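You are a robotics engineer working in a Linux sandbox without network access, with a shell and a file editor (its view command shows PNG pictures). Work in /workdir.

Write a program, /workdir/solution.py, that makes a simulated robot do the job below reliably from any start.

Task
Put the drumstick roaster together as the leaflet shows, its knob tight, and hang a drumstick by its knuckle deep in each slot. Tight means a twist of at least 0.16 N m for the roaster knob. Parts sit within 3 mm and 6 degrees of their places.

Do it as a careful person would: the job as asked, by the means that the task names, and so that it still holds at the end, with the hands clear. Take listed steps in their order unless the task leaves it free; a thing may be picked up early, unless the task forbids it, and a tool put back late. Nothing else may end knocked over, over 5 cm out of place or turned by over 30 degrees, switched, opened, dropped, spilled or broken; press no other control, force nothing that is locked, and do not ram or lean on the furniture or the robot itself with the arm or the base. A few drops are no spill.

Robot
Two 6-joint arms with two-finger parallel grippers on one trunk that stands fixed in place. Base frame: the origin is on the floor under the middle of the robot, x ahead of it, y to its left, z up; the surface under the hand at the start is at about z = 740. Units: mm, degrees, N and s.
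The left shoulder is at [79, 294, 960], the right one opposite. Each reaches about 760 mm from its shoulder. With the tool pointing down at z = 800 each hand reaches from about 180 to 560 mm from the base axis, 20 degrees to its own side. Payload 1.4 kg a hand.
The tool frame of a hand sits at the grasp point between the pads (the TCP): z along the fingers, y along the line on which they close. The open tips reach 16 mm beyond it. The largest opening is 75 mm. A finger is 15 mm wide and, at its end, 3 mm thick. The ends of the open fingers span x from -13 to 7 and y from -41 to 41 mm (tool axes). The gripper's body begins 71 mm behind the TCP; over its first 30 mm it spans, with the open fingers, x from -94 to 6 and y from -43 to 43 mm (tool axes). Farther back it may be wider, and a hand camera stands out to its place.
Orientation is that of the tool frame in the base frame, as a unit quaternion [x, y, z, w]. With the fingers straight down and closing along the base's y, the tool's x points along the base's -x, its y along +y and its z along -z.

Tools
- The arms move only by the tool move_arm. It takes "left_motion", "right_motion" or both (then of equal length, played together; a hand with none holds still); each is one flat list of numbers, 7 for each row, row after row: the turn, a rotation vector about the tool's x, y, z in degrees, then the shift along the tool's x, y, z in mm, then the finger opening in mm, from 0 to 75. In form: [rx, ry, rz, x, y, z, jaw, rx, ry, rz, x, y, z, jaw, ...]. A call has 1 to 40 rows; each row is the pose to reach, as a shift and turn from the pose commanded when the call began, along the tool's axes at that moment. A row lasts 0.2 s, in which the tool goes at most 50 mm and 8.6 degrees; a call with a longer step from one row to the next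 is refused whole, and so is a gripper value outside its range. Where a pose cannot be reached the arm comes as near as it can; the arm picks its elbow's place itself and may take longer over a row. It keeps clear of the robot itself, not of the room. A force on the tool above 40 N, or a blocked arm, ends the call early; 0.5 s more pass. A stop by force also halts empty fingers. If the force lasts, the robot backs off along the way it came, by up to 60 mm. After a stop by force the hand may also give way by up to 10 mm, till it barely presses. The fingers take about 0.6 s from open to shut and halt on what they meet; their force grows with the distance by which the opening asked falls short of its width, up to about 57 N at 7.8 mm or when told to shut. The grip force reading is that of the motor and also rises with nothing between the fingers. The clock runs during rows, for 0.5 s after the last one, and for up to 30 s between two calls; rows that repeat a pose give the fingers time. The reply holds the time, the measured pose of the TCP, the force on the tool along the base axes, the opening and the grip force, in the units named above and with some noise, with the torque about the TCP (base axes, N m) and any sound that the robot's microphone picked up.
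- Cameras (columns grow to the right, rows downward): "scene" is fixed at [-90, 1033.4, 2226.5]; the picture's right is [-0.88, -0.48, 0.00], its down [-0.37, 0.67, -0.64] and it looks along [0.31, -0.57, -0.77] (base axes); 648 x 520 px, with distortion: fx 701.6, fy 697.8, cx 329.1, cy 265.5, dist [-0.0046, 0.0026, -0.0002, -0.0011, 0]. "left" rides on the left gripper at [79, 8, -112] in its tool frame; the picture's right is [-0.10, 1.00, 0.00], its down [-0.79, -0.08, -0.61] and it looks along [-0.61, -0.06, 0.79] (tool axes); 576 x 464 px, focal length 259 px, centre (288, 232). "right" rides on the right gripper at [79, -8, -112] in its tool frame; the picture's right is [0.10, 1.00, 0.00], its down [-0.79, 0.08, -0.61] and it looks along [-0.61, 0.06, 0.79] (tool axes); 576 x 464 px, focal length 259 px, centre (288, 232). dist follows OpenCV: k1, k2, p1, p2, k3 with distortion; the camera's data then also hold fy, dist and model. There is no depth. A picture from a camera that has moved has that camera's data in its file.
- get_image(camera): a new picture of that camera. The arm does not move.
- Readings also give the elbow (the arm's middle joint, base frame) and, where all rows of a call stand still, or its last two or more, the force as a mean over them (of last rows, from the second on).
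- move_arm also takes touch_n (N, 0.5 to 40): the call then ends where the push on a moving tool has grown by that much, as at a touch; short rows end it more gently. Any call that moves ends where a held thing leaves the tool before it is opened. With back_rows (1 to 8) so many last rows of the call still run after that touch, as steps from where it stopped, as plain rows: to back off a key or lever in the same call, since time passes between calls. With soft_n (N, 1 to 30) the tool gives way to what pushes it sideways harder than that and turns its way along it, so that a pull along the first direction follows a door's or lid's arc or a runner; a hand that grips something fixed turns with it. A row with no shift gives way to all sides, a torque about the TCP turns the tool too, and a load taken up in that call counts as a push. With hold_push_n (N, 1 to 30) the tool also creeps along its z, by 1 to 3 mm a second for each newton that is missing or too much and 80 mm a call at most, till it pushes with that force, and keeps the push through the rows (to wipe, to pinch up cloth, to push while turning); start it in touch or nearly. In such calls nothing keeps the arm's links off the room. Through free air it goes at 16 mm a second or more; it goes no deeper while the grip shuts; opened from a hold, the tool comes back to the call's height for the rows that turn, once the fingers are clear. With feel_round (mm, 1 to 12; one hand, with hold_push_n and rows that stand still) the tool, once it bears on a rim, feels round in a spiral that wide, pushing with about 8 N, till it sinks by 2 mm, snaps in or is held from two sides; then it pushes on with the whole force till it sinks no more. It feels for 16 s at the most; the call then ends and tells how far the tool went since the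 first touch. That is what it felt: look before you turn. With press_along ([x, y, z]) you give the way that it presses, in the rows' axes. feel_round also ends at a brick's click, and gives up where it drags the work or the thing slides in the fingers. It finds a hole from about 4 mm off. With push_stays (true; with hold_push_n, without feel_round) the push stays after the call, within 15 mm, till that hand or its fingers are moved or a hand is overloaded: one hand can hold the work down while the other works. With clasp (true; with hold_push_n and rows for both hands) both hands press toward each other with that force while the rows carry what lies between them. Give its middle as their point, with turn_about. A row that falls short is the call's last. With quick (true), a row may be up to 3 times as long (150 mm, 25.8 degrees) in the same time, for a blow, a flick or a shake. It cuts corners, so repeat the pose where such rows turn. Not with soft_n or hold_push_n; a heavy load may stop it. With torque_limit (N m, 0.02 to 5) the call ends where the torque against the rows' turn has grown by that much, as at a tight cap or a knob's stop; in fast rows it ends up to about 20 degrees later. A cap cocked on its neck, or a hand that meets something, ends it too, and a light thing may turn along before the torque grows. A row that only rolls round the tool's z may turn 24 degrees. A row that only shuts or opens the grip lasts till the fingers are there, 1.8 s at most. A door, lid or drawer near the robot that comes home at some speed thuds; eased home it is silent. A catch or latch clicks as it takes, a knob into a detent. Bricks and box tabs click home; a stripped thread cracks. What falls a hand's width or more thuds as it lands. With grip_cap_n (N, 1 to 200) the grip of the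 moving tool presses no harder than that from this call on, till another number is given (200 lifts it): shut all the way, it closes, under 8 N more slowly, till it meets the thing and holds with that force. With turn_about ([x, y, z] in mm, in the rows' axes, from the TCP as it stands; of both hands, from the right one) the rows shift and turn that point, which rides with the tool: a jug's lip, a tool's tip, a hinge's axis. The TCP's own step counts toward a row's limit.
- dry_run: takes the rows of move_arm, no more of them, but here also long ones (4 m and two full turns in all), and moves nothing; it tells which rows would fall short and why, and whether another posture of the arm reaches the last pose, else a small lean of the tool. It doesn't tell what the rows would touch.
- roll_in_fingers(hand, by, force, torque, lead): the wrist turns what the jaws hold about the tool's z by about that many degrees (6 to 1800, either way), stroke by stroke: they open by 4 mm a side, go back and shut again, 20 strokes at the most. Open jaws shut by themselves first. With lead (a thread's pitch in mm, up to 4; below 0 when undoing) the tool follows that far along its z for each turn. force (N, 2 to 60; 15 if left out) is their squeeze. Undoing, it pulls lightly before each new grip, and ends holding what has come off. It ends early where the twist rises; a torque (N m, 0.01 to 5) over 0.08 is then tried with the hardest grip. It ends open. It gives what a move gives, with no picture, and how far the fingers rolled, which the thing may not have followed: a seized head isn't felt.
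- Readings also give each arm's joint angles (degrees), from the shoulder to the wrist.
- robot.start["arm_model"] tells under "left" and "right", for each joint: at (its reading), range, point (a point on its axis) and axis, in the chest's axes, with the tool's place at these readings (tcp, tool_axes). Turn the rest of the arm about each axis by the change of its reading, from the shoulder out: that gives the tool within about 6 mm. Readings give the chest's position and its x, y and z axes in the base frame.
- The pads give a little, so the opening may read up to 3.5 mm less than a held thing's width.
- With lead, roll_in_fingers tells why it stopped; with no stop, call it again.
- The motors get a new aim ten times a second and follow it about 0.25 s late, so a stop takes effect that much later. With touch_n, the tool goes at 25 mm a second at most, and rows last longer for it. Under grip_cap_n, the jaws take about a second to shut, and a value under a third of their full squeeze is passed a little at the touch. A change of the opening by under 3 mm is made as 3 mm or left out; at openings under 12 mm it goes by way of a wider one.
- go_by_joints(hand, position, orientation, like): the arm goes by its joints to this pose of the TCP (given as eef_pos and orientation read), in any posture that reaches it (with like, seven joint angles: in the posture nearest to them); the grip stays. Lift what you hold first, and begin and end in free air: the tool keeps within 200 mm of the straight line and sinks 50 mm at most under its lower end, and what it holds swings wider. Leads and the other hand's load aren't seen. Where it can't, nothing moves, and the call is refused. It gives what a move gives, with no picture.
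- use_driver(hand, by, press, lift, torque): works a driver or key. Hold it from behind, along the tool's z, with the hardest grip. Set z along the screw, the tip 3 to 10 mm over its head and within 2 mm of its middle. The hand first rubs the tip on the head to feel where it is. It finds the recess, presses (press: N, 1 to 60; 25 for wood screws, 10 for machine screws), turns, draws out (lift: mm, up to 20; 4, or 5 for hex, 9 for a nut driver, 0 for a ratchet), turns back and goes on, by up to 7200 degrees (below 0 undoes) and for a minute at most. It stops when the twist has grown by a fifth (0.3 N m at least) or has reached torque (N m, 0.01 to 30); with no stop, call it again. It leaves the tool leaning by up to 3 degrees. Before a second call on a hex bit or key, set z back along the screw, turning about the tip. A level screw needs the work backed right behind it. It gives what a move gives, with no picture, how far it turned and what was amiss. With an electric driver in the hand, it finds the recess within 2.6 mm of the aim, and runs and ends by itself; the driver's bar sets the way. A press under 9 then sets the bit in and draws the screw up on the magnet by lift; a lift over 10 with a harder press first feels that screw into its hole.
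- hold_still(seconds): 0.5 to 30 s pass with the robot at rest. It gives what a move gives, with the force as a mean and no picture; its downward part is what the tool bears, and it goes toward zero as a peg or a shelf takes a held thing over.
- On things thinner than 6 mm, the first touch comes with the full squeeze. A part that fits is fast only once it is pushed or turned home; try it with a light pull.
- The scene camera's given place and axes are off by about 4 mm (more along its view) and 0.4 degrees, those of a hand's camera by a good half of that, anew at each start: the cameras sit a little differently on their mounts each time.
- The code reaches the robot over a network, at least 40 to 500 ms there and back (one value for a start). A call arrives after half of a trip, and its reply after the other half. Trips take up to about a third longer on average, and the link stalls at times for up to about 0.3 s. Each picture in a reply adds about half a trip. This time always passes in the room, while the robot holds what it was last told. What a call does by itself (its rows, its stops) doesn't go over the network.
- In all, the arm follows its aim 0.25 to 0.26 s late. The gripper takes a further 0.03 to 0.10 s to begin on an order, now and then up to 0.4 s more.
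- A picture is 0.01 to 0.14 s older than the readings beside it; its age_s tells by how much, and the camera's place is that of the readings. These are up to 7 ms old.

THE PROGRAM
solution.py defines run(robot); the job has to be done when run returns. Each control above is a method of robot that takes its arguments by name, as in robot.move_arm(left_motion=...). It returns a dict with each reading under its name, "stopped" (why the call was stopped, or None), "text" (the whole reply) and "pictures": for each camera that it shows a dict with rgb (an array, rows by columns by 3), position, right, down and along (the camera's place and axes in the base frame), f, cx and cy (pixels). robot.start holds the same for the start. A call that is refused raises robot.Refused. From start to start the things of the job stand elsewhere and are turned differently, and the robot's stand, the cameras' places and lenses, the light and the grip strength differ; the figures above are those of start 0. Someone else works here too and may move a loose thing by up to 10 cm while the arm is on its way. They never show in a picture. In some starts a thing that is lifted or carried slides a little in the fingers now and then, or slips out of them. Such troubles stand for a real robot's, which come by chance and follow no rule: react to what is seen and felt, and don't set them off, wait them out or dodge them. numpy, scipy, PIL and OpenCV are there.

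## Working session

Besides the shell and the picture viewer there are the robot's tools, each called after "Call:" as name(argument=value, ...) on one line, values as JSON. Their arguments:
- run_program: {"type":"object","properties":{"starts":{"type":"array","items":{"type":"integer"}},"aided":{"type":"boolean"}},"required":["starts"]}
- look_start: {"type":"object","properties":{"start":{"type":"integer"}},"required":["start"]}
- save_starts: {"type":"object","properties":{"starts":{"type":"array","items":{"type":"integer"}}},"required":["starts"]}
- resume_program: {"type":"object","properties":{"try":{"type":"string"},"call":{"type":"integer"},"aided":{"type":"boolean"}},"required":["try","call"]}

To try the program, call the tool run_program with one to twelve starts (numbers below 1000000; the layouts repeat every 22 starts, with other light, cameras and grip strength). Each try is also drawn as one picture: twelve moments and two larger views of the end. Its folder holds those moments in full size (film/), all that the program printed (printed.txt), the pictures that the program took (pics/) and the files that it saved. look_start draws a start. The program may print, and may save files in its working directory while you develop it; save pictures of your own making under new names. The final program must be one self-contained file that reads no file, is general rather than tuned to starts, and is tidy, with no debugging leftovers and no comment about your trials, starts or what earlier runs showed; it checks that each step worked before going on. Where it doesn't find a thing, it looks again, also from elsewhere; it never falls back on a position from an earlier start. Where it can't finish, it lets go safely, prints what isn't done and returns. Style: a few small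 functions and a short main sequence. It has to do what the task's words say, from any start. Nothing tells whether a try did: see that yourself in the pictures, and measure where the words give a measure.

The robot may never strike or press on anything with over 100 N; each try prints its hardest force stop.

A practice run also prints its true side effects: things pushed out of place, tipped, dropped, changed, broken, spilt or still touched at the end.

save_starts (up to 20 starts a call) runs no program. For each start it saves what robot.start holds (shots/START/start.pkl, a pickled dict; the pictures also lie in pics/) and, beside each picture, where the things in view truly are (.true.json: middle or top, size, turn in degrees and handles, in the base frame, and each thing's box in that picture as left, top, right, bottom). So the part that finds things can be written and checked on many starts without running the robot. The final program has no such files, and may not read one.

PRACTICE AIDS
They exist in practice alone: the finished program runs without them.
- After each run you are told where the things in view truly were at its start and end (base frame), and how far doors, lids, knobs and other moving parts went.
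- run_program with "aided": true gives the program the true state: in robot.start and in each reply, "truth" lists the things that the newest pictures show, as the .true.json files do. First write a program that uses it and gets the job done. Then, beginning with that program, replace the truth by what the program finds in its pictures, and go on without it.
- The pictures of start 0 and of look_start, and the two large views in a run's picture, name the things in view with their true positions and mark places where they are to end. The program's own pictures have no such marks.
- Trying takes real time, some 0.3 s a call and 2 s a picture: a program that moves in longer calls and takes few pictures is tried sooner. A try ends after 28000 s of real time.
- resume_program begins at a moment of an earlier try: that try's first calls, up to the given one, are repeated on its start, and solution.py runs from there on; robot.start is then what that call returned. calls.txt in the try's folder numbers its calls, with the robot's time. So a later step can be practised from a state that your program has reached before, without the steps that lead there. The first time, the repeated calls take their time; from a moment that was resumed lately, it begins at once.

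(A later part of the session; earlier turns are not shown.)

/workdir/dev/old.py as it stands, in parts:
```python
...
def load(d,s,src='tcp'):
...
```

```bash
cd /workdir; cat src/a_base.py src/b_shapes.py src/c_parts.py
```

```text
"""Put the drumstick roaster together and hang a drumstick in each of its slots.

The arms first calibrate themselves on their own pictures. Parts are then found
by fitting their shapes to the edges in the pictures of the hand cameras.
Units: mm, degrees, N. A pose is a 4 x 4 matrix in the base frame.
"""
import itertools

import cv2
import numpy as np
from scipy.linalg import block_diag
from scipy.ndimage import maximum_filter
from scipy.sparse import coo_matrix
from scipy.sparse.csgraph import connected_components
from scipy.spatial import ConvexHull
from scipy.spatial.transform import Rotation

TABLE = 740.0
UP = np.array([0.0, 0.0, 1.0])
RAD = np.pi / 180
norm = np.linalg.norm


class Trouble(Exception):
    """A step did not work."""


# ---------------------------------------------------------------- geometry

def turn(vector):
    return cv2.Rodrigues(np.asarray(vector, float) * RAD)[0]


def turn_vector(matrix):
    return Rotation.from_matrix(matrix[:3, :3]).as_rotvec() / RAD


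def pose(place=(0, 0, 0), axes=np.eye(3)):
    matrix = np.eye(4)
    matrix[:3, :3], matrix[:3, 3] = axes, place
    return matrix


def inverse(matrix):
    return pose(-matrix[:3, 3] @ matrix[:3, :3], matrix[:3, :3].T)


def apply(matrix, points):
    return np.asarray(points, float) @ matrix[:3, :3].T + matrix[:3, 3]


def moved(matrix, shift=(0, 0, 0), rotation=(0, 0, 0)):
    """The pose shifted, and turned about its own origin, along the base axes."""
    return pose(matrix[:3, 3] + shift, turn(rotation) @ matrix[:3, :3])


def difference(first, second):
    """The shift and turn that `moved` needs to bring the first pose to the second."""
    return np.r_[second[:3, 3] - first[:3, 3], turn_vector(second[:3, :3] @ first[:3, :3].T)]


def unit(vectors):
    return vectors / np.maximum(norm(vectors, axis=-1, keepdims=True), 1e-9)


def heading(vector):
    return np.arctan2(vector[1], vector[0]) / RAD


def level(angle):
    """The level unit vector with this heading."""
    angle = np.asarray(angle) * RAD
    return np.stack([np.cos(angle), np.sin(angle), 0 * angle], -1)


def wrap(angle, period=360):
    return (angle + period / 2) % period - period / 2


def tilt(matrix):
    return np.arccos(np.clip(matrix[2, 2], -1, 1)) / RAD


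def aim(pitch, yaw, roll=0):
    """Tool axes: fingers down, raised by `pitch` toward the heading `yaw`, rolled about them."""
    return turn(UP * yaw) @ turn([0, 180 - pitch, 0]) @ turn(UP * roll)


def cross_matrix(vectors):
    return np.cross(np.eye(3), vectors[..., None, :])


# ---------------------------------------------------------------- shapes

class Outline:
    """A closed polygon with a table of signed distances."""
    CELL = 0.25

    def __init__(self, corners):
        self.corners = np.array(corners, float)
        self.low = self.corners.min(0) - 12
        self.last = ((self.corners.max(0) + 12 - self.low) / self.CELL).astype(int)
        mask = np.zeros(self.last[::-1] + 1, np.uint8)
        cv2.fillPoly(mask, [np.int32((self.corners - self.low) / self.CELL * 16)], 1, shift=4)
        outside, inside = (cv2.distanceTransform(m, cv2.DIST_L2, 0) for m in (1 - mask, mask))
        self.table = (outside - np.maximum(inside - 1, 0)) * self.CELL
        self.sides = np.roll(self.corners, -1, 0) - self.corners
        self.sharp = (unit(self.sides) * unit(np.roll(self.sides, 1, 0))).sum(1) < 0.85

    def distance(self, flat):
        cells = (flat - self.low) / self.CELL
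        near = np.clip(cells, 0, self.last)
        index = (near + 0.5).astype(int)
        value, beyond = self.table[index[:, 1], index[:, 0]], norm(cells - near, axis=1) * self.CELL
        return np.where(beyond > 0, np.hypot(value, beyond), value)


def line_samples(start, end, spacing):
    count = max(1, round(norm(end - start) / spacing))
    points = start + np.outer((np.arange(count) + 0.5) / count, end - start)
    return np.hstack([points, np.tile(unit(end - start), (count, 1))])


class Turned(Outline):
    """A solid of revolution about z; its outline is given as (radius, z)."""

    def solid_distance(self, points):
        return self.distance(np.c_[np.hypot(points[:, 0], points[:, 1]), points[:, 2]])

    def edges(self, eye, spacing):
        """Rows of point and direction: the rims, and the outline as seen from the eye."""
        for radius, z in self.corners[self.sharp & (self.corners[:, 0] > 0)]:
            angles = np.linspace(0, 360, max(10, int(6.3 * radius / spacing)), endpoint=False)
            yield np.hstack([radius * level(angles) + z * UP, level(angles + 90)])
        for start, side in zip(self.corners, self.sides):
            if abs(side[1]) < 1.5 or min(start[0], start[0] + side[0]) <= 0:
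                continue
            cosine = (start[0] + (eye[2] - start[1]) * side[0] / side[1]) / max(norm(eye[:2]), 1e-6)
            for sign in (-1, 1) if abs(cosine) < 1 else ():
                out = level(heading(eye) + sign * np.arccos(cosine) / RAD)
                yield line_samples(*(r * out + z * UP for r, z in (start, start + side)), spacing)


class Prism(Outline):
    """An outline in x and y, drawn out between two heights."""

    def __init__(self, corners, bottom, top):
        super().__init__(corners)
        self.bottom, self.top = bottom, top

    def solid_distance(self, points):
        flat = self.distance(points[:, :2])
        high = np.maximum(self.bottom - points[:, 2], points[:, 2] - self.top)
        return np.where((flat > 0) & (high > 0), np.hypot(flat, high), np.maximum(flat, high))

    def edges(self, eye, spacing):
        for start, side, sharp in zip(self.corners, self.sides, self.sharp):
            for z in (self.bottom, self.top):
                yield line_samples(np.r_[start, z], np.r_[start + side, z], spacing)
            if sharp and self.top - self.bottom > 6:
                yield line_samples(np.r_[start, self.bottom], np.r_[start, self.top], spacing)


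class Frame(Prism):
    """A square block with a square hole."""

    def __init__(self, outer, inner, bottom, top):
        super().__init__(square(outer), bottom, top)
        self.hole = Prism(square(inner), bottom, top)

    def distance(self, flat):
        return np.maximum(super().distance(flat), -self.hole.distance(flat))

    def edges(self, eye, spacing):
        yield from super().edges(eye, spacing)
        yield from self.hole.edges(eye, spacing)


class Hull:
    """The convex hull of some corners; `lines` pairs the corners that edges join."""

    def __init__(self, corners, lines=()):
        self.corners, self.lines = np.array(corners, float), lines
        self.planes = np.unique(ConvexHull(self.corners).equations.round(4), axis=0)

    def solid_distance(self, points):
        return (points @ self.planes[:, :3].T + self.planes[:, 3]).max(1)

    def edges(self, eye, spacing):
        for first, second in self.lines:
            yield line_samples(self.corners[first], self.corners[second], spacing)


def square(size, depth=None, x=0):
    return np.array([(-1, -1), (1, -1), (1, 1), (-1, 1)]) * (size / 2, (depth or size) / 2) + (x, 0)


def block(low, high):
    return Hull(list(itertools.product(*zip(low, high))))


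class Shape:
    """The solids of one thing, within a cylinder of this radius between two heights."""

    def __init__(self, name, radius, height, *solids, bottom=0):
        self.name, self.radius, self.height, self.solids = name, radius, height, solids
        self.middle = UP * (height + bottom) / 2
        self.reach = np.hypot(radius, (height - bottom) / 2)

    def distance(self, points):
        return np.min([solid.solid_distance(points) for solid in self.solids], axis=0)


class Body:
    """A shape at a pose."""

    def __init__(self, shape, where):
        self.shape, self.pose = shape, where

    @property
    def place(self):
        return self.pose[:3, 3]

    @property
    def middle(self):
        return apply(self.pose, self.shape.middle)

    def distance(self, points):
        return self.shape.distance((points - self.place) @ self.pose[:3, :3])

    def edges(self, eye, spacing):
        local = apply(inverse(self.pose), eye)
        rows = np.vstack([e for solid in self.shape.solids for e in solid.edges(local, spacing)])
        return apply(self.pose, rows[:, :3]), rows[:, 3:] @ self.pose[:3, :3].T


def in_sight(points, eye, bodies):
    """Which points the eye sees past the bodies."""
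    length = norm(eye - points, axis=1)
    rays, seen = unit(eye - points), np.ones(len(points), bool)
    for body in bodies:
        along = ((body.middle - points) * rays).sum(1)
        aside = norm(points + rays * np.clip(along, 0, length)[:, None] - body.middle, axis=1)
        live = np.flatnonzero(seen & (aside < body.shape.reach))
        gone = np.maximum(along[live] - body.shape.reach, 0.8)
        while len(live):
            gap = body.distance(points[live] + rays[live] * gone[:, None])
            seen[live[gap < -0.3]] = False
            gone = gone + np.maximum(gap, np.minimum(0.6 + 0.05 * gone, 2))
            more = (gap >= -0.3) & (gone < np.minimum(along[live] + body.shape.reach, length[live]))
            live, gone = live[more], gone[more]
    return seen


# ---------------------------------------------------------------- the things of the job

def wheel_outline():
    half_tooth = [(60, 7.5), (79, 7.5), (86.2, 11.5), (84.2, 22.5)]
    tooth = [(x, -y) for x, y in half_tooth[::-1]] + half_tooth + [87 * level(22.5)[:2]]
    return np.vstack([np.array(tooth) @ turn(UP * 45 * k)[:2, :2].T for k in range(8)])


PAN = Shape("roaster pan", 130, 36,
            Turned([(-9, 0), (103, 0), (105, 20), (101, 20), (99, 5), (-9, 5)]),
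            Prism(square(25, 40, 115.5), 15, 20), Prism(square(25, 40, -115.5), 15, 20),
            Frame(25, 20, 5, 36))
POST = Shape("roaster post", 17, 181, Prism(square(16), 0, 166),
             Turned([(-9, 30), (17, 30), (17, 35), (-9, 35)]),
             Turned([(-9, 165), (4, 165), (4, 181), (-9, 181)]))
CUP = Shape("smoke cup", 28, 32,
            Turned([(12, 0), (28, 0), (28, 32), (26, 32), (26, 18), (14, 18), (14, 26), (12, 26)]))
LID = Shape("smoke cup lid", 29, 21,
            Turned([(12, 0), (25, 0), (25, 6), (29, 6), (29, 9), (17, 9), (17, 21), (12, 21)]))
TUBE = Shape("spacer tube", 15.5, 70, Turned([(12, 0), (15.5, 0), (15.5, 70), (12, 70)]))
WHEEL = Shape("slotted wheel", 87, 18, Prism(wheel_outline(), 0, 5), Frame(34, 17, 5, 18))
KNOB = Shape("roaster knob", 19, 26,
             Turned([(-9, 0), (10, 0), (10, 8), (18, 8), (18.5, 20), (15, 23.5), (8, 25.5), (-9, 26)]))
DRUMSTICK = Shape("drumstick", 22.5, 122, Turned(
    [(-9, 0), (6, 0.6), (13, 4), (18, 10), (21, 18), (22, 28), (21, 40), (18, 54), (14, 68), (10, 82),
     (7, 94), (6.5, 103), (9.5, 105), (11.5, 109), (12, 113), (10.5, 118), (7, 121), (-9, 122)]))
HOLDER = Shape("post holder", 64, 38, Prism(square(90), 0, 8), Frame(40, 18, 8, 38))
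REST = Shape("wheel rest", 57, 12, Prism(square(80), 0, 12))


def finger(side, opening):
    corners = np.array([(3, 0, 16), (-3, 0, 16), (3, 3, 16), (-3, 3, 16),
                        (7, 0, -71), (-80, 0, -71), (7, 25, -71), (-80, 25, -71)], float)
    return Hull((corners + (0, opening / 2, 0)) * (1, side, 1), [(0, 4), (1, 5), (2, 6)])


def gripper(opening):
    return Shape("gripper", 130, 16, finger(1, opening), finger(-1, opening),
                 block((-94, -70, -101), (8, 70, -62)), block((-80, -45, -200), (0, 45, -101)), bottom=-200)
```

```bash
cd /workdir; cat src/d_kin.py src/e_view.py
```

```text
# ---------------------------------------------------------------- kinematics

JOINTS = [0, 1, 3, 4, 5, 6]
LINK_MASSES = np.array([1.4, 1.0, 0.45, 0.4, 0.65])
# What makes an arm differ from its readings, as (mean, spread): the joints' zeros, their
# give per N m, their play under gravity, and the shift and turn of the camera on its mount.
ARM_ERRORS = np.array([(0, 1.5), (0, 0.5), (0, 0.5), (0, 2.5), (0, 2), (0, 3),
                       (0, 0.001), (0.05, 0.02), (0.05, 0.03), (0.45, 0.3), (0.7, 0.4), (0.5, 0.1),
                       (0, 0.001), (0, 0.02), (0, 0.02), (0.1, 0.05), (0.1, 0.1), (0.25, 0.15),
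                       (0, 1.5), (0, 1.5), (0, 1.5), (0, 0.2), (0, 0.2), (0, 0.2)])
SWING_PLAY = 0.13


def picture_pose(picture):
    axes = np.c_[picture["right"], picture["down"], picture["along"]]
    return pose(picture["position"], Rotation.from_matrix(axes).as_matrix())


def read_pose(reply, side):
    return pose(reply[side + "_eef_pos"], Rotation.from_quat(reply[side + "_orientation"]).as_matrix())


class Chain:
    """An arm's joints: where its readings put the tool, and where the tool truly is."""

    def __init__(self, start, side):
        model = start["arm_model"][side]
        chest = pose(start["chest position"], np.array(start["chest axes"]).T)
        self.zero, self.limits = np.array(model["at"])[JOINTS], np.array(model["range"])[JOINTS]
        self.points = apply(chest, np.array(model["point"])[JOINTS])
        self.axes = unit(np.array(model["axis"])[JOINTS]) @ chest[:3, :3].T
        self.tool = chest @ pose(model["tcp"], Rotation.from_matrix(np.array(model["tool_axes"]).T).as_matrix())
        self.mount = inverse(read_pose(start, side)) @ picture_pose(start["pictures"][side])
        self.errors = ARM_ERRORS[:, 0].copy()

    def forward(self, angles):
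        """The tool's pose, and a point and the direction of each joint's axis."""
        axes, shift, points, directions = np.eye(3), np.zeros(3), [], []
        for point, axis, angle in zip(self.points, self.axes, angles - self.zero):
            points.append(axes @ point + shift)
            directions.append(axes @ axis)
            axes = axes @ turn(axis * angle)
            shift = points[-1] - axes @ point
        return pose(shift, axes) @ self.tool, np.array(points), np.array(directions)

    def solve(self, target, angles):
        """The joint angles that come nearest to the pose, and by how much they miss it."""
        weights, last = np.repeat([1, 3.5], 3), np.inf
        for _ in range(40):
            tool, points, axes = self.forward(angles)
            gap = difference(tool, target) * weights
            if norm(gap) < 0.01 or abs(last - norm(gap)) < 0.001 * last:
                break
            slope = np.hstack([np.cross(axes, tool[:3, 3] - points) * RAD, axes]) * weights
            step = np.linalg.solve(slope @ slope.T + 0.003 * np.eye(6), slope @ gap)
            angles, last = np.clip(angles + step / max(1, abs(step).max() / 25), *self.limits.T), norm(gap)
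        return angles, norm(gap)

    def error_terms(self, angles, load):
        """What each joint's zero, give and play get multiplied by, with `load` kg in the hand."""
        tool, points, axes = self.forward(angles)
        centres = [points[1:3].mean(0), points[2:4].mean(0), points[4], points[5], apply(tool, (-40, 0, -80))]
        centres, masses = np.array(centres + [tool[:3, 3]]), np.r_[LINK_MASSES, load]
        carried = np.triu(np.ones((6, 6)), -1) * masses
        moments = carried @ centres - carried.sum(1)[:, None] * points
        torques = (np.cross(moments, -UP) * axes).sum(1) * 9.81e-3
        return np.array([np.ones(6), torques, np.tanh(torques / 0.05)])

    def bend(self, angles, load):
        """By how much the true joint angles exceed the read ones."""
        return (self.errors[:18].reshape(3, 6) * self.error_terms(angles, load)).sum(0)

    def camera(self, tool):
        return tool @ self.mount @ pose(self.errors[18:21], turn(self.errors[21:]))


# ---------------------------------------------------------------- pictures

class View:
    """A hand camera's picture and the pose that it was taken from."""

    def __init__(self, picture, chain, angles, swing, opening, load=0):
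        self.rgb, self.focal = picture["rgb"], picture["f"]
        self.centre = np.array([picture["cx"], picture["cy"]]) - 0.5
        self.chain, self.angles, self.load, self.gripper = chain, angles, load, gripper(opening)
        self.slack = np.r_[-SWING_PLAY * swing, np.zeros(5)]
        self.logs = cv2.GaussianBlur(np.log(self.rgb.astype(np.float32) + 14), (0, 0), 0.6)
        self.from_readings()

    def from_readings(self):
        self.true_angles = self.angles + self.chain.bend(self.angles, self.load) + self.slack
        self.pose = self.chain.camera(self.chain.forward(self.true_angles)[0])

    @property
    def eye(self):
        return self.pose[:3, 3]

    @property
    def hand(self):
        return Body(self.gripper, self.pose @ inverse(self.chain.camera(np.eye(4))))

    def project(self, points):
        local = (points - self.eye) @ self.pose[:3, :3]
        return local[..., :2] / np.maximum(local[..., 2:], 1e-3) * self.focal + self.centre

    def rays(self, pixels):
        return unit(np.c_[(pixels - self.centre) / self.focal, np.ones(len(pixels))]) @ self.pose[:3, :3].T

    def slopes(self, points):
        """How the points' pixels change as the points move."""
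        local = (points - self.eye) @ self.pose[:3, :3]
        flat = np.concatenate([np.tile(np.eye(2), (len(local), 1, 1)), -local[:, :2, None] / local[:, 2:, None]], 2)
        return flat @ self.pose[:3, :3].T * (self.focal / local[:, 2, None, None])

    def inside(self, pixels, margin=3):
        return ((pixels > margin) & (pixels < np.array(self.rgb.shape[1::-1]) - 1 - margin)).all(-1)

    def free_mask(self):
        """The pixels that the hand doesn't cover."""
        mask, hand = np.ones(self.rgb.shape[:2], np.uint8), self.hand
        for solid in hand.shape.solids:
            corners = apply(hand.pose, np.maximum(solid.corners, (-999, -999, -140)))
            cv2.fillConvexPoly(mask, cv2.convexHull(np.int32(np.clip(self.project(corners), -4000, 4000))), 0)
        return cv2.erode(mask, np.ones((9, 9)))


def lookup(image, pixels):
    """The image's values at pixels of any layout."""
    flat = np.float32(pixels).reshape(-1, 2)
    padded = np.resize(flat, (-(-len(flat) // 1024), 1024, 2))
    values = cv2.remap(image, padded, None, cv2.INTER_LINEAR, borderMode=cv2.BORDER_REPLICATE)
    return values.reshape(-1, *image.shape[2:])[:len(flat)].reshape(pixels.shape[:-1] + image.shape[2:])


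def twist_slopes(slopes, arms):
    """Slopes by a point's shift, widened to slopes by a shift and turn about a centre `arms` away."""
    return np.concatenate([slopes, -slopes @ cross_matrix(arms) * RAD], -1)


# ---------------------------------------------------------------- self-calibration

def find_features(view):
    sift = cv2.SIFT_create(contrastThreshold=0.012, enable_precise_upscale=True)
    keys, words = sift.detectAndCompute(cv2.cvtColor(view.rgb, cv2.COLOR_RGB2GRAY), view.free_mask())
    pixels = np.array([key.pt for key in keys]).reshape(-1, 2)
    words = np.zeros((0, 128), np.float32) if words is None else words
    return pixels, np.sqrt(words / words.sum(1, keepdims=True)), np.array([key.size for key in keys])


def match_features(views, features, tolerance):
    """Index pairs of features that look alike and whose rays pass within the tolerance (radians)."""
    firsts = np.cumsum([0] + [len(f[0]) for f in features])
    for i, j in itertools.combinations(range(len(views)), 2):
        if norm(views[i].eye - views[j].eye) < 15 or min(len(features[k][0]) for k in (i, j)) < 10:
            continue
        rays, others = (views[k].rays(features[k][0]) for k in (i, j))
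        apart = abs(unit(np.cross(rays, views[j].eye - views[i].eye)) @ others.T)
        alike = features[i][1] @ features[j][1].T * (apart < max(tolerance, 0.03))
        rows, best = np.arange(len(rays)), alike.argmax(1)
        second, first = np.partition(alike, -2, axis=1)[:, -2:].T
        good = (alike.argmax(0)[best] == rows) & (1 - first < 0.55 * (1 - second)) & (first > 0.9)
        rows = rows[good & (apart[rows, best] < tolerance)]
        if tolerance > 0.03 and len(rows) > 10:
            flat = [(features[k][0][r] - views[k].centre) / views[k].focal for k, r in ((i, rows), (j, best[rows]))]
            agree = cv2.findEssentialMat(*flat, np.eye(3), cv2.RANSAC, 0.999, 1 / views[i].focal)[1]
            rows = rows[:0] if agree is None else rows[agree.ravel() > 0]
        if len(rows) > 10:
            yield np.c_[firsts[i] + rows, firsts[j] + best[rows]]


def find_landmarks(views, features, tolerance):
    """Points seen in several views: their places, and view, point, pixel and spread of each sighting."""
    pairs = np.vstack([np.zeros((0, 2), int), *match_features(views, features, tolerance)])
    view = np.repeat(np.arange(len(views)), [len(f[0]) for f in features])
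    pixels, sizes = (np.concatenate([f[k] for f in features]) for k in (0, 2))
    point = connected_components(coo_matrix((np.ones(len(pairs)), pairs.T), (len(view),) * 2), False)[1]
    eyes = np.array([v.eye for v in views])[view]
    rays = np.vstack([v.rays(f[0]) for v, f in zip(views, features)])
    across = np.eye(3) - rays[:, :, None] * rays[:, None]
    places = np.linalg.solve(sum_by(point, across) + 1e-9 * np.eye(3), sum_by(point, across @ eyes[:, :, None]))[..., 0]
    depth = ((places[point] - eyes) * rays).sum(1)
    astray = (depth < 150) | (norm(unit(places[point] - eyes) - rays, axis=1) > 2 * tolerance)
    good = (np.bincount(point) >= 3) & (np.bincount(point, astray) == 0)
    keep = good[point]
    return places[good], view[keep], np.cumsum(good)[point[keep]] - 1, pixels[keep], 0.2 + 0.04 * sizes[keep]


def sum_by(index, values, count=None):
    sums = np.zeros((count or index.max() + 1,) + values.shape[1:])
    np.add.at(sums, index, values)
    return sums


def camera_slopes(view):
    """How the camera shifts and turns with each of the arm's errors."""
    _, points, axes = view.chain.forward(view.true_angles)
    by_joint = np.hstack([np.cross(axes, view.eye - points) * RAD, axes]).T
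    terms = view.chain.error_terms(view.angles, view.load)
    return np.hstack([by_joint * term for term in terms] + [block_diag(*[view.pose[:3, :3]] * 2)])


def adjust(views, chains, landmarks, blur):
    """Bundle adjustment of the arms' errors, a small own error of each view, and the landmarks."""
    places, view, point, pixels, spread = landmarks
    count, size = len(views), len(ARM_ERRORS)
    spreads = np.r_[np.tile(ARM_ERRORS[:, 1], len(chains)), np.tile(np.repeat([0.5, 0.08], 3), count)]
    own = np.zeros((count, 6))
    for step in range(10):
        gaps, slopes = np.zeros((len(view), 2, 1)), np.zeros((len(view), 2, 6))
        mixing = np.hstack([np.zeros((6 * count, size * len(chains))), np.eye(6 * count)])
        for k, v in enumerate(views):
            v.from_readings()
            v.pose, seen, first = moved(v.pose, own[k, :3], own[k, 3:]), places[point[view == k]], size * chains.index(v.chain)
            gaps[view == k, :, 0] = v.project(seen) - pixels[view == k]
            slopes[view == k] = -twist_slopes(v.slopes(seen), seen - v.eye)
            mixing[6 * k:6 * k + 6, first:first + size] = camera_slopes(v)
        scale = 2 * spread + blur * 0.5 ** step
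        weighted = slopes.transpose(0, 2, 1) / (spread ** 2 * (1 + (gaps ** 2).sum((1, 2)) / scale ** 2))[:, None, None]
        blocks, pulls = weighted @ slopes, weighted @ gaps
        loose = np.linalg.inv(sum_by(point, blocks[:, :3, :3]) + 1e-7 * np.eye(3))
        links = sum_by(point * count + view, -blocks[:, :, :3], len(places) * count).reshape(len(places), -1, 3)
        point_pulls = sum_by(point, -pulls[:, :3])
        stiff = block_diag(*sum_by(view, blocks, count)) - np.tensordot(links @ loose, links, ([0, 2], [0, 2]))
        pull = sum_by(view, pulls, count).ravel() - (links @ loose @ point_pulls).sum(0).ravel()
        state = np.concatenate([chain.errors - ARM_ERRORS[:, 0] for chain in chains] + [own.ravel()])
        change = -np.linalg.solve(mixing.T @ stiff @ mixing + np.diag(spreads ** -2.0), mixing.T @ pull + state / spreads ** 2)
        places -= (loose @ (point_pulls + (mixing @ change @ links)[..., None]))[..., 0]
        own += change[size * len(chains):].reshape(-1, 6)
        for k, chain in enumerate(chains):
            chain.errors += change[size * k:size * k + size]
    return own, gaps


def calibrate(views):
    """Work out the arms' errors from overlapping pictures; gives the number of landmarks used."""
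    features, chains = [find_features(view) for view in views], list(dict.fromkeys(v.chain for v in views))
    for tolerance in (0.15, 0.02, 0.006):
        landmarks = find_landmarks(views, features, tolerance)
        if len(landmarks[0]) < 30:
            break
        own, gaps = adjust(views, chains, landmarks, 100 * tolerance)
    return landmarks, own, gaps
```

```bash
cd /workdir; cat dev/lib.py dev/old.py dev/mont.py dev/ml.py dev/tab.py dev/t3.py; cat solution.py
```

```text
import sys,pickle,os,numpy as np,cv2
sys.path.insert(0,'/workdir/dev')
from kin import *
from scipy.spatial.transform import Slerp
np.set_printoptions(precision=2,suppress=True,linewidth=170)
def aim(pitch=0,yaw=0,roll=0): return rotv([0,0,yaw])@rotv([0,-pitch,0])@DOWN@rotv([0,0,roll])
def blend(A,B,t): return pose(A[:3,:3]@rotv(t*rvec(A[:3,:3].T@B[:3,:3])),A[:3,3]+t*(B[:3,3]-A[:3,3]))
LOG=[]
def save():
    pickle.dump(LOG,open('log.pkl','wb'))
class Arm:
    def __init__(s,robot,side):
        s.robot,s.side=robot,side; s.chain=Chain(robot.start,side) if 'arm_model' in robot.start else Chain(pickle.load(open('/workdir/shots/0/start.pkl','rb')),side)
        s.base=s.chain.pt[0]; s.note(robot.start); s.cmd=s.T.copy(); s.jaw=75
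    def note(s,r):
        s.r=r; s.T=pose(Rot.from_quat(r[s.side+'_orientation']).as_matrix(),r[s.side+'_eef_pos']); s.q=np.array(r[s.side+'_joint angles'])[IDX]
        s.F=np.array(r[s.side+'_wrist_force']); s.width=r[s.side+'_grip_width']
    def rows(s,Ts,jaws=None,**k):
        I=inv(s.cmd); L=[]
        for i,T in enumerate(Ts):
            D=I@T; L+=[*rvec(D[:3,:3]),*D[:3,3],s.jaw if jaws is None else jaws[i]]
        r=s.robot.move_arm(**{s.side+'_motion':[round(float(x),3) for x in L]},**k); s.note(r)
        s.cmd=s.T.copy() if r['stopped'] else Ts[-1].copy()
        if jaws is not None: s.jaw=jaws[-1]
        return r
    def go(s,*Ts,step=35,turn=7,hold=0,**k):
        L=[];A=s.cmd
        for B in Ts:
            n=int(max(1,np.ceil(np.linalg.norm(B[:3,3]-A[:3,3])/step),np.ceil(np.linalg.norm(rvec(A[:3,:3].T@B[:3,:3]))/turn)))
            L+=[blend(A,B,(i+1)/n) for i in range(n)]; A=B
        L+=[L[-1]]*hold
        for i in range(0,len(L),40):
            r=s.rows(L[i:i+40],**k)
            if r['stopped']: print('stopped',r['stopped']); break
        return r
    def grip(s,w,**k): return s.rows([s.cmd],[w],**k)
    def err(s): return np.r_[s.T[:3,3]-s.cmd[:3,3],rvec(s.T[:3,:3]@s.cmd[:3,:3].T)]
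    def snap(s,tag='',cam=None):
        r=s.robot.get_image(camera=cam or s.side); p=r['pictures'][cam or s.side]
        LOG.append(dict(tag=tag,side=s.side,cam=cam or s.side,pic=p,T=s.T.copy(),q=s.q.copy(),cmd=s.cmd.copy(),truth=r.get('truth'),r={k:v for k,v in s.r.items() if k not in('pictures','truth')}))
        return p
    def yaw_to(s,p): return np.degrees(np.arctan2(p[1]-s.base[1],p[0]-s.base[0]))
import sys,pickle,glob,json,time
exec(''.join(open(f).read() for f in sorted(glob.glob('/workdir/src/*.py')) if f[-20:].split('/')[-1][0] in 'abcdef'))
sys.path.insert(0,'/workdir/dev')
from mont import mont
np.set_printoptions(precision=2,suppress=True,linewidth=170)
def load(d,s,src='tcp'):
    L=pickle.load(open(d+'/log.pkl','rb')); st=pickle.load(open(f'/workdir/shots/{s}/start.pkl','rb')); ch={k:Chain(st,k) for k in('left','right')}; V=[]
    for k,c in ch.items():
        M=[inv_@picture_pose(l['pic']) for l in L if l['cam']==k for inv_ in [inverse(l['T'])]]
        if M: c.mount=pose(np.mean([m[:3,3] for m in M],0),Rotation.from_matrix([m[:3,:3] for m in M]).mean().as_matrix())
    for i,l in enumerate(L):
        if l['cam']=='scene': continue
        c=ch[l['cam']]; q=c.solve(l['T'],l['q'])[0]; qc=c.solve(l['cmd'],q)[0]; sw=np.tanh((qc[0]-q[0])/0.1)
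        if src=='cam': q=c.solve(picture_pose(l['pic'])@inverse(c.mount),q)[0]
        if src=='q': q=l['q']
        v=View(l['pic'],c,q,sw,l['r'][l['cam']+'_grip_width']); v.i=i; v.tag=l['tag']; V.append(v)
    return V,ch
def truth(s):
    T={}
    for k in (s%22,s%22+22):
      for f in glob.glob(f'/workdir/shots/{k}/pics/*.true.json'):
        for t in json.load(open(f))['things']: T[(t['name'],tuple(t['centre']))]=t
    return list(T.values())
import sys,cv2,numpy as np
def mont(files,out,cols=3,scale=1.0,labels=None):
    ims=[cv2.imread(f) if isinstance(f,str) else f for f in files]
    h=max(i.shape[0] for i in ims); w=max(i.shape[1] for i in ims)
    rows=(len(ims)+cols-1)//cols
    M=np.zeros((rows*h,cols*w,3),np.uint8)
    for k,i in enumerate(ims):
        i=i.copy()
        if i.ndim==2: i=cv2.cvtColor(i,cv2.COLOR_GRAY2BGR)
        lab=labels[k] if labels else (files[k][-34:] if isinstance(files[k],str) else '')
        cv2.putText(i,str(lab),(4,14),0,0.45,(0,255,255),1,cv2.LINE_AA)
        M[k//cols*h:k//cols*h+i.shape[0],k%cols*w:k%cols*w+i.shape[1]]=i
    if scale!=1: M=cv2.resize(M,None,fx=scale,fy=scale,interpolation=cv2.INTER_AREA if scale<1 else cv2.INTER_CUBIC)
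    cv2.imwrite(out,M)
if __name__=='__main__':
    mont(sys.argv[4:],sys.argv[1],int(sys.argv[2]),float(sys.argv[3]))
import sys,pickle,cv2,numpy as np
sys.path.insert(0,'/workdir/dev')
from mont import mont
# ml.py log out cols scale [idx list] [crop x0,y0,x1,y1] [flip]
L=pickle.load(open(sys.argv[1]+'/log.pkl','rb'))
idx=eval(sys.argv[5]) if len(sys.argv)>5 and sys.argv[5]!='-' else range(len(L))
ims=[L[i]['pic']['rgb'][:,:,::-1] for i in idx]
if len(sys.argv)>6 and sys.argv[6]!='-':
    x0,y0,x1,y1=eval(sys.argv[6]); ims=[i[y0:y1,x0:x1] for i in ims]
if len(sys.argv)>7 and 'f' in sys.argv[7]: ims=[i[::-1,::-1] for i in ims]
if len(sys.argv)>7 and 'g' in sys.argv[7]: ims=[(255*(i/255.)**0.55).astype(np.uint8) for i in ims]
sc=float(sys.argv[4])
ims=[cv2.resize(np.ascontiguousarray(i),None,fx=sc,fy=sc,interpolation=cv2.INTER_CUBIC if sc>1 else cv2.INTER_AREA) for i in ims]
mont(ims,sys.argv[2],int(sys.argv[3]),1,[f"{i} {L[i]['tag']}" for i in idx])
import json,glob,pickle,sys,numpy as np
for s in sorted(int(x.split('/')[1]) for x in glob.glob('shots/*')):
    d=pickle.load(open(f'shots/{s}/start.pkl','rb'))
    T={}
    for c in ['scene','left','right']:
        for t in json.load(open(f'shots/{s}/pics/000_{c}.true.json'))['things']:
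            T[(t['name'],tuple(t['centre']))]=t
    print('== start',s,'L',d['left_eef_pos'],'R',d['right_eef_pos'],'cam',d['pictures']['scene']['position'],d['pictures']['scene']['f'],d['pictures']['scene']['rgb'].shape,d['pictures']['left']['f'],d['pictures']['left']['rgb'].shape)
    for k,t in sorted(T.items()):
        if t['name']=='chicken drumstick': continue
        print('   ',t['name'],t['centre'],t['size'],t['yaw'],t['tilt'],t['foot_top_z'],{a:b for a,b in t.items() if a not in ('name','centre','size','yaw','tilt','foot_top_z','box')} or '')
    D=[t for k,t in sorted(T.items()) if t['name']=='chicken drumstick']
    print('    drums',len(D),set(tuple(t['size']) for t in D),[(int(t['centre'][0]),int(t['centre'][1]),int(t['yaw'])) for t in D])
from old import *
for d,s in [('runs/006_start0',0),('runs/006_start7',7),('runs/007_start0',0)]:
  for src in ('tcp','cam','q'):
    V,ch=load(d,s,src); V=V[::2] if '006' in d else V; t=time.time()
    lm,own,gaps=calibrate(V); print(d,src,len(lm[0]),len(lm[1]),np.median(norm(gaps,axis=1)).round(3),'own',own.std(0),round(time.time()-t))
    if src!='q':
      for k,c in ch.items(): print('   ',k,c.errors[:6],c.errors[7:11],c.errors[16:18],c.errors[18:])
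import sys; sys.path.insert(0,'/workdir/dev')
from lib import *
def sh(T,d): return pose(T[:3,:3],T[:3,3]+d)
def run(robot):
    out=open('out.txt','w')
    a=Arm(robot,'right')
    T=pose(aim(45,25),(500,-80,960)); a.go(pose(aim(20,0),(380,-280,1030)),T,hold=2)
    print('arr',a.err(),file=out)
    for k in range(3): a.go(T); print('wait',a.err(),a.F,file=out)
    for ax in range(3):
        P=[]
        for s in [1,2,3,4,6,8,7,6,5,4,3,2,1,0,-1,-2,-3,-4,-6,-5,-4,-3,-2,-1,0]:
            d=np.zeros(3); d[ax]=s; a.go(sh(T,d)); P.append(np.r_[s,a.T[:3,3]-T[:3,3],a.F[ax]])
        print('axis',ax,file=out); print(np.array(P).T.round(1),file=out)
    rng=np.random.default_rng(0)
    for mode in ('plain','dither','iter'):
        for k in range(5):
            a.go(sh(T,rng.normal(size=3)*20)); a.go(T,hold=1)
            if mode=='dither':
                a.rows([sh(T,np.array([np.cos(i*1.6),np.sin(i*1.6),np.cos(i*2.3)])*7*(1-i/12)) for i in range(13)])
            if mode=='iter':
                E=[]
                for i in range(6):
                    e=T[:3,3]-a.T[:3,3]; E.append(np.linalg.norm(e).round(1)); a.go(pose(T[:3,:3]@a.T[:3,:3].T@a.cmd[:3,:3],a.cmd[:3,3]+e))
                print(np.array(E),end=' ',file=out)
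            print(mode,np.r_[a.T[:3,3]-T[:3,3],rvec(a.T[:3,:3]@T[:3,:3].T)],file=out)
    T=pose(aim(20,10),(340,-260,790)); a.jaw=0; a.go(pose(aim(20,10),(340,-260,960)),T,hold=2)
    P=[]
    for z in list(range(766,730,-3))+list(range(733,770,4)):
        r=a.go(pose(T[:3,:3],(340,-260,z))); P.append(np.r_[z,a.T[:3,3],a.F])
        if r['stopped']: break
    print(np.array(P).T.round(1),file=out)
    a.go(T); r=a.go(sh(T,[0,0,-60]),touch_n=4); print(r['stopped'],a.T[:3,3],a.F,file=out)
    print([l for l in r['text'].split('\n') if not l.startswith(('left','right_'))],file=out)
    a.go(a.cmd); print(a.T[:3,3],a.F,file=out); a.go(sh(a.cmd,[0,0,30])); print(a.err(),file=out)
```

View /workdir/start0/pics/000_scene.png

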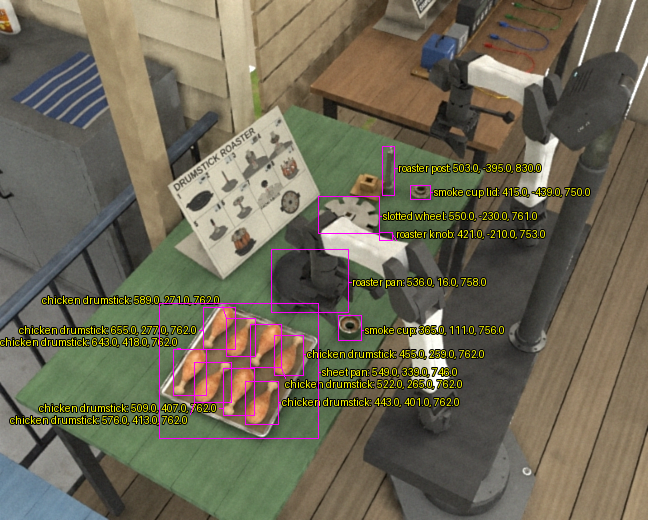

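```bash
cd /workdir; python dev/ml.py runs/007_start0 viz/m1.png 3 1 "[13,14,15,17,19,23,30,35,36,38,40,41]" - fg; cat shots/0/pics/000_scene.true.json | head -c 1500; python dev/tab.py | head -30
```

```text
{"time_s": 0.0, "things": [{"name": "roaster pan", "centre": [536.0, 16.0, 758.0], "size": [256.0, 210.0, 36.0], "yaw": -94.0, "tilt": 0, "foot_top_z": [740.0, 776.0], "box": [271, 249, 348, 312]}, {"name": "roaster post", "centre": [503.0, -395.0, 830.0], "size": [34.0, 34.0, 181.0], "yaw": 95.0, "tilt": 0, "foot_top_z": [740.0, 921.0], "box": [382, 146, 394, 195]}, {"name": "smoke cup", "centre": [365.0, 111.0, 756.0], "size": [56.0, 56.0, 32.0], "yaw": 54.0, "tilt": 0, "foot_top_z": [740.0, 772.0], "box": [338, 315, 361, 340]}, {"name": "smoke cup lid", "centre": [415.0, -439.0, 750.0], "size": [58.0, 58.0, 21.0], "yaw": 142.0, "tilt": 0, "foot_top_z": [740.0, 761.0], "box": [410, 185, 430, 199]}, {"name": "spacer tube", "centre": [362.0, -116.0, 775.0], "size": [31.0, 31.0, 70.0], "yaw": -149.0, "tilt": 0, "foot_top_z": [740.0, 810.0]}, {"name": "slotted wheel", "centre": [550.0, -230.0, 761.0], "size": [174.0, 174.0, 18.0], "yaw": -90.0, "tilt": 0, "foot_top_z": [752.0, 770.0], "box": [318, 196, 379, 233]}, {"name": "chicken drumstick", "centre": [443.0, 401.0, 762.0], "size": [45.0, 43.0, 122.0], "yaw": 163.0, "tilt": 97, "foot_top_z": [726.0, 798.0], "box": [245, 381, 278, 424]}, {"name": "chicken drumstick", "centre": [509.0, 407.0, 762.0], "size": [45.0, 43.0, 122.0], "yaw": -14.0, "tilt": 97, "foot_top_z": [726.0, 798.0], "box": [223, 368, 254, 415]}, {"name": "chicken drumstick", "centre": [576.0, 413.0, 762.0], "size": [45.0, 43.0, 122.0], "yaw": 159.0, "tilt": 97== start 0 L [339.3, 200.8, 957.6] R [294.1, -416.3, 994.3] cam [ -90.  1033.4 2226.5] 701.6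 (520, 648, 3) 259.4 (464, 576, 3)
    roaster knob [421.0, -210.0, 753.0] [38.0, 38.0, 26.0] -64.0 0 [740.0, 766.0] 
    roaster pan [536.0, 16.0, 758.0] [256.0, 210.0, 36.0] -94.0 0 [740.0, 776.0] 
    roaster post [503.0, -395.0, 830.0] [34.0, 34.0, 181.0] 95.0 0 [740.0, 921.0] 
    sheet pan [549.0, 339.0, 746.0] [300.0, 290.0, 12.0] -85.0 0 [740.0, 752.0] 
    slotted wheel [550.0, -230.0, 761.0] [174.0, 174.0, 18.0] -90.0 0 [752.0, 770.0] 
    smoke cup [365.0, 111.0, 756.0] [56.0, 56.0, 32.0] 54.0 0 [740.0, 772.0] 
    smoke cup lid [415.0, -439.0, 750.0] [58.0, 58.0, 21.0] 142.0 0 [740.0, 761.0] 
    spacer tube [362.0, -116.0, 775.0] [31.0, 31.0, 70.0] -149.0 0 [740.0, 810.0] 
    drums 8 {(45.0, 43.0, 122.0)} [(443, 401, 163), (455, 259, 164), (509, 407, -14), (522, 265, -20), (576, 413, 159), (589, 271, 167), (643, 418, -14), (655, 277, -18)]
== start 1 L [286.0, 427.4, 956.8] R [319.7, -230.4, 1023.6] cam [ 103.9  484.4 1704.7] 507.6 (520, 648, 3) 259.4 (464, 576, 3)
    roaster knob [282.0, -501.0, 753.0] [38.0, 38.0, 26.0] 153.0 0 [740.0, 766.0] 
    roaster pan [433.0, -153.0, 758.0] [256.0, 210.0, 36.0] 6.0 0 [740.0, 776.0] 
    roaster post [588.0, -519.0, 830.0] [34.0, 34.0, 181.0] -172.0 0 [740.0, 921.0] 
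    sheet pan [427.0, 148.0, 746.0] [300.0, 290.0, 12.0] -93.0 0 [740.0, 752.0] 
    slotted wheel [500.0, -380.0, 761.0] [174.0, 174.0, 18.0] -90.0 0 [752.0, 770.0] 
    smoke cup [324.0, -366.0, 756.0] [56.0, 56.0, 32.0] -59.0 0 [740.0, 772.0] 
    smoke cup lid [486.0, -663.0, 750.0] [58.0, 58.0, 21.0] -174.0 0 [740.0, 761.0] 
    spacer tube [373.0, -446.0, 775.0] [31.0, 31.0, 70.0] 125.0 0 [740.0, 810.0] 
    drums 8 {(45.0, 43.0, 122.0)} [(323, 83, 156), (330, 224, 155), (390, 79, -28), (397, 221, -22), (457, 76, 159), (464, 218, 151), (523, 72, -26), (531, 214, -22)]
== start 2 L [245.9, 484.4, 958.0] R [275.5, -440.0, 954.8] cam [-128.6 -846.1 1900.6] 673.7 (520, 648, 3) 259.4 (464, 576, 3)
    post holder [570.0, -470.0, 759.0] [90.0, 90.0, 38.0] -90.0 0 [740.0, 778.0] 
    roaster knob [354.0, -276.0, 753.0] [38.0, 38.0, 26.0] 48.0 0 [740.0, 766.0] 
    roaster pan [561.0, -83.0, 758.0] [256.0, 210.0, 36.0] 22.0 0 [740.0, 776.0] 
    roaster post [465.0, -548.0, 830.0] [34.0, 34.0, 181.0] -55.0 0 [740.0, 921.0] 
    slotted wheel [550.0, -330.0, 761.0] [174.0, 174.0, 18.0] -90.0 0 [752.0, 770.0] 
    smoke cup [380.0, -546.0, 756.0] [56.0, 56.0, 32.0] -132.0 0 [740.0, 772.0] 
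    smoke cup lid [405.0, -421.0, 750.0] [58.0, 58.0, 21.0] 158.0 0 [740.0, 761.0] 
    spacer tube [716.0, -560.0, 775.0] [31.0, 31.0, 70.0] 4.0 0 [740.0, 810.0] 
    drums 8 {(45.0, 43.0, 122.0)} [(375, 257, 134), (435, 228, -51), (436, 385, 133), (496, 200, 137), (496, 357, -44), (556, 171, -49), (557, 328, 129), (617, 299, -45)]Traceback (most recent call last):
  File "/workdir/dev/tab.py", line 8, in <module>
    print('== start',s,'L',d['left_eef_pos'],'R',d['right_eef_pos'],'cam',d['pictures']['scene']['position'],d['pictures']['scene']['f'],d['pictures']['scene']['rgb'].shape,d['pictures']['left']['f'],d['pictures']['left']['rgb'].shape)
    ~~~~~^^^^^^^^^^^^^^^^^^^^^^^^^^^^^^^^^^^^^^^^^^^^^^^^^^^^^^^^^^^^^^^^^^^^^^^^^^^^^^^^^^^^^^^^^^^^^^^^^^^^^^^^^^^^^^^^^^^^^^^^^^^^^^^^^^^^^^^^^^^^^^^^^^^^^^^^^^^^^^^^^^^^^^^^^^^^^^^^^^^^^^^^^^^^^^^^^^^^^^^^^^^^^^^^^^^^^^^^^^^^^^^^^^
BrokenPipeError: [Errno 32] Broken pipe
```

View /workdir/viz/m1.png

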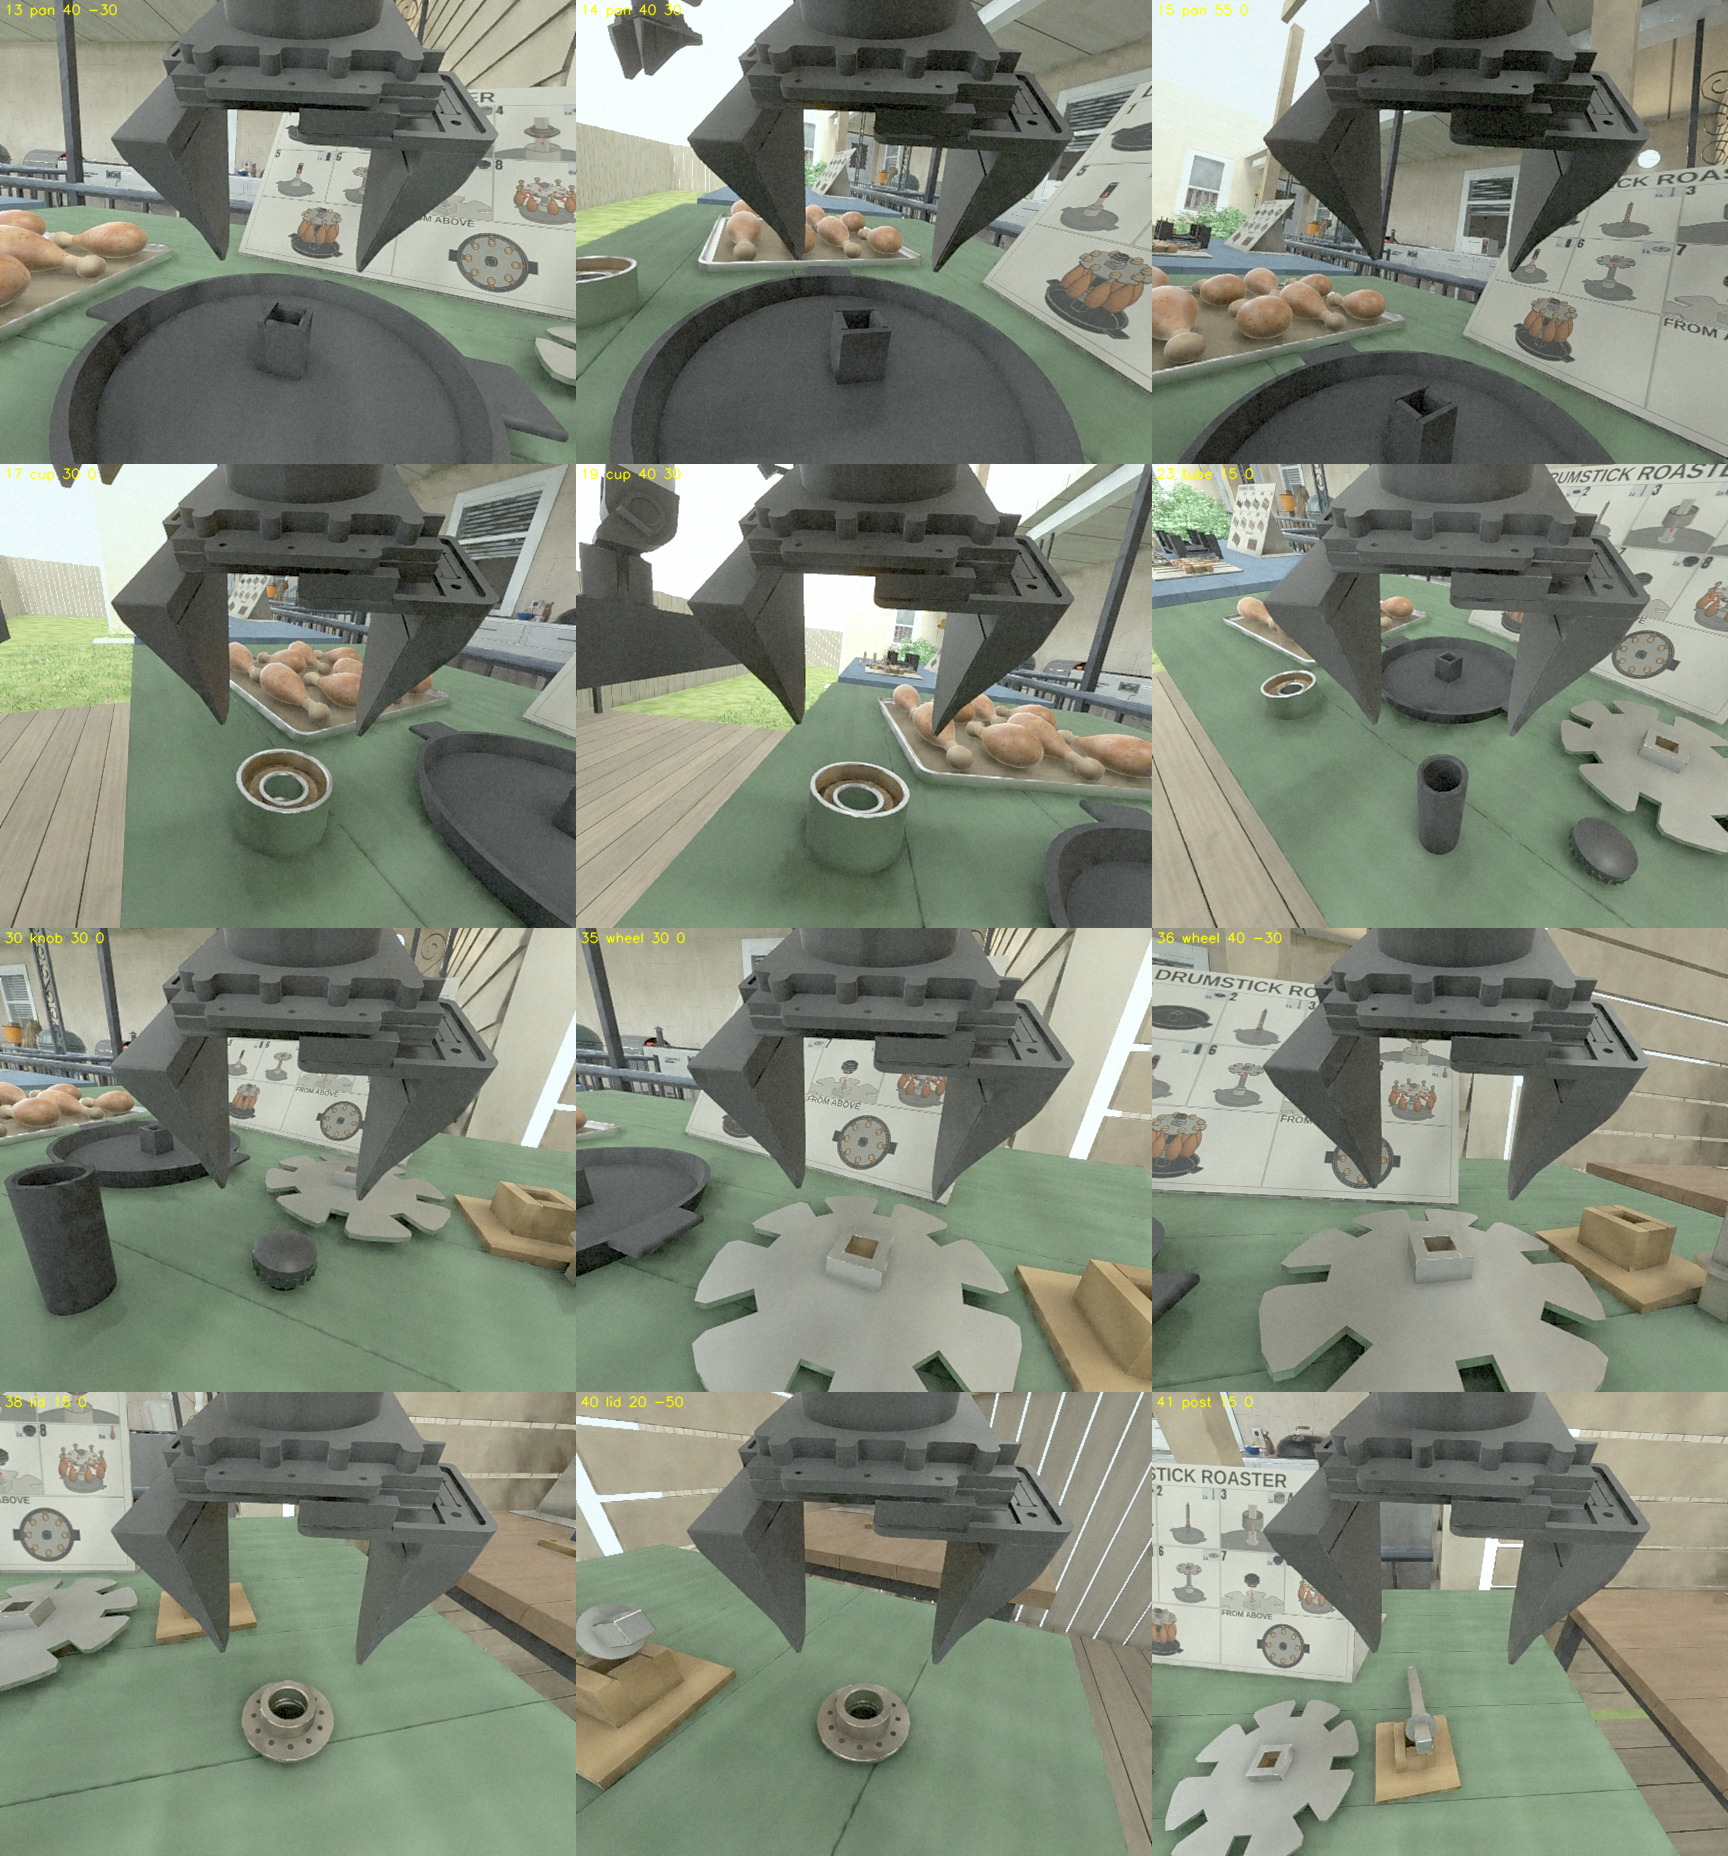

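```bash
cd /workdir; python - <<'E'
import pickle
L=pickle.load(open('runs/005_start0/log.pkl','rb'))
print([(i,l['tag']) for i,l in enumerate(L)])
E
python dev/ml.py runs/005_start0 viz/m1.png 2 1.5 "range(0,4)" - fg; ls runs/008_start0 runs/008_start0/film; head -5 runs/008_start0/calls.txt | cut -c1-400
```

```text
[(0, '150,130'), (1, '70,130'), (2, '0,130'), (3, '-70,130'), (4, '-70,80'), (5, '0,80'), (6, '70,80'), (7, '150,80'), (8, '150,20'), (9, '70,20'), (10, '0,20'), (11, '-70,20')]
runs/008_start0:
calls.txt
film
film.png
out.txt
pics
printed.txt
solution.py

runs/008_start0/film:
00_0s.png
01_11s.png
02_28s.png
03_39s.png
04_56s.png
05_67s.png
06_83s.png
07_93s.png
08_110s.png
09_123s.png
10_146s.png
11_162s.png
1 3.4 s move_arm
2 4.2 s move_arm
3 5.0 s move_arm
4 5.8 s move_arm
5 6.7 s move_arm
```

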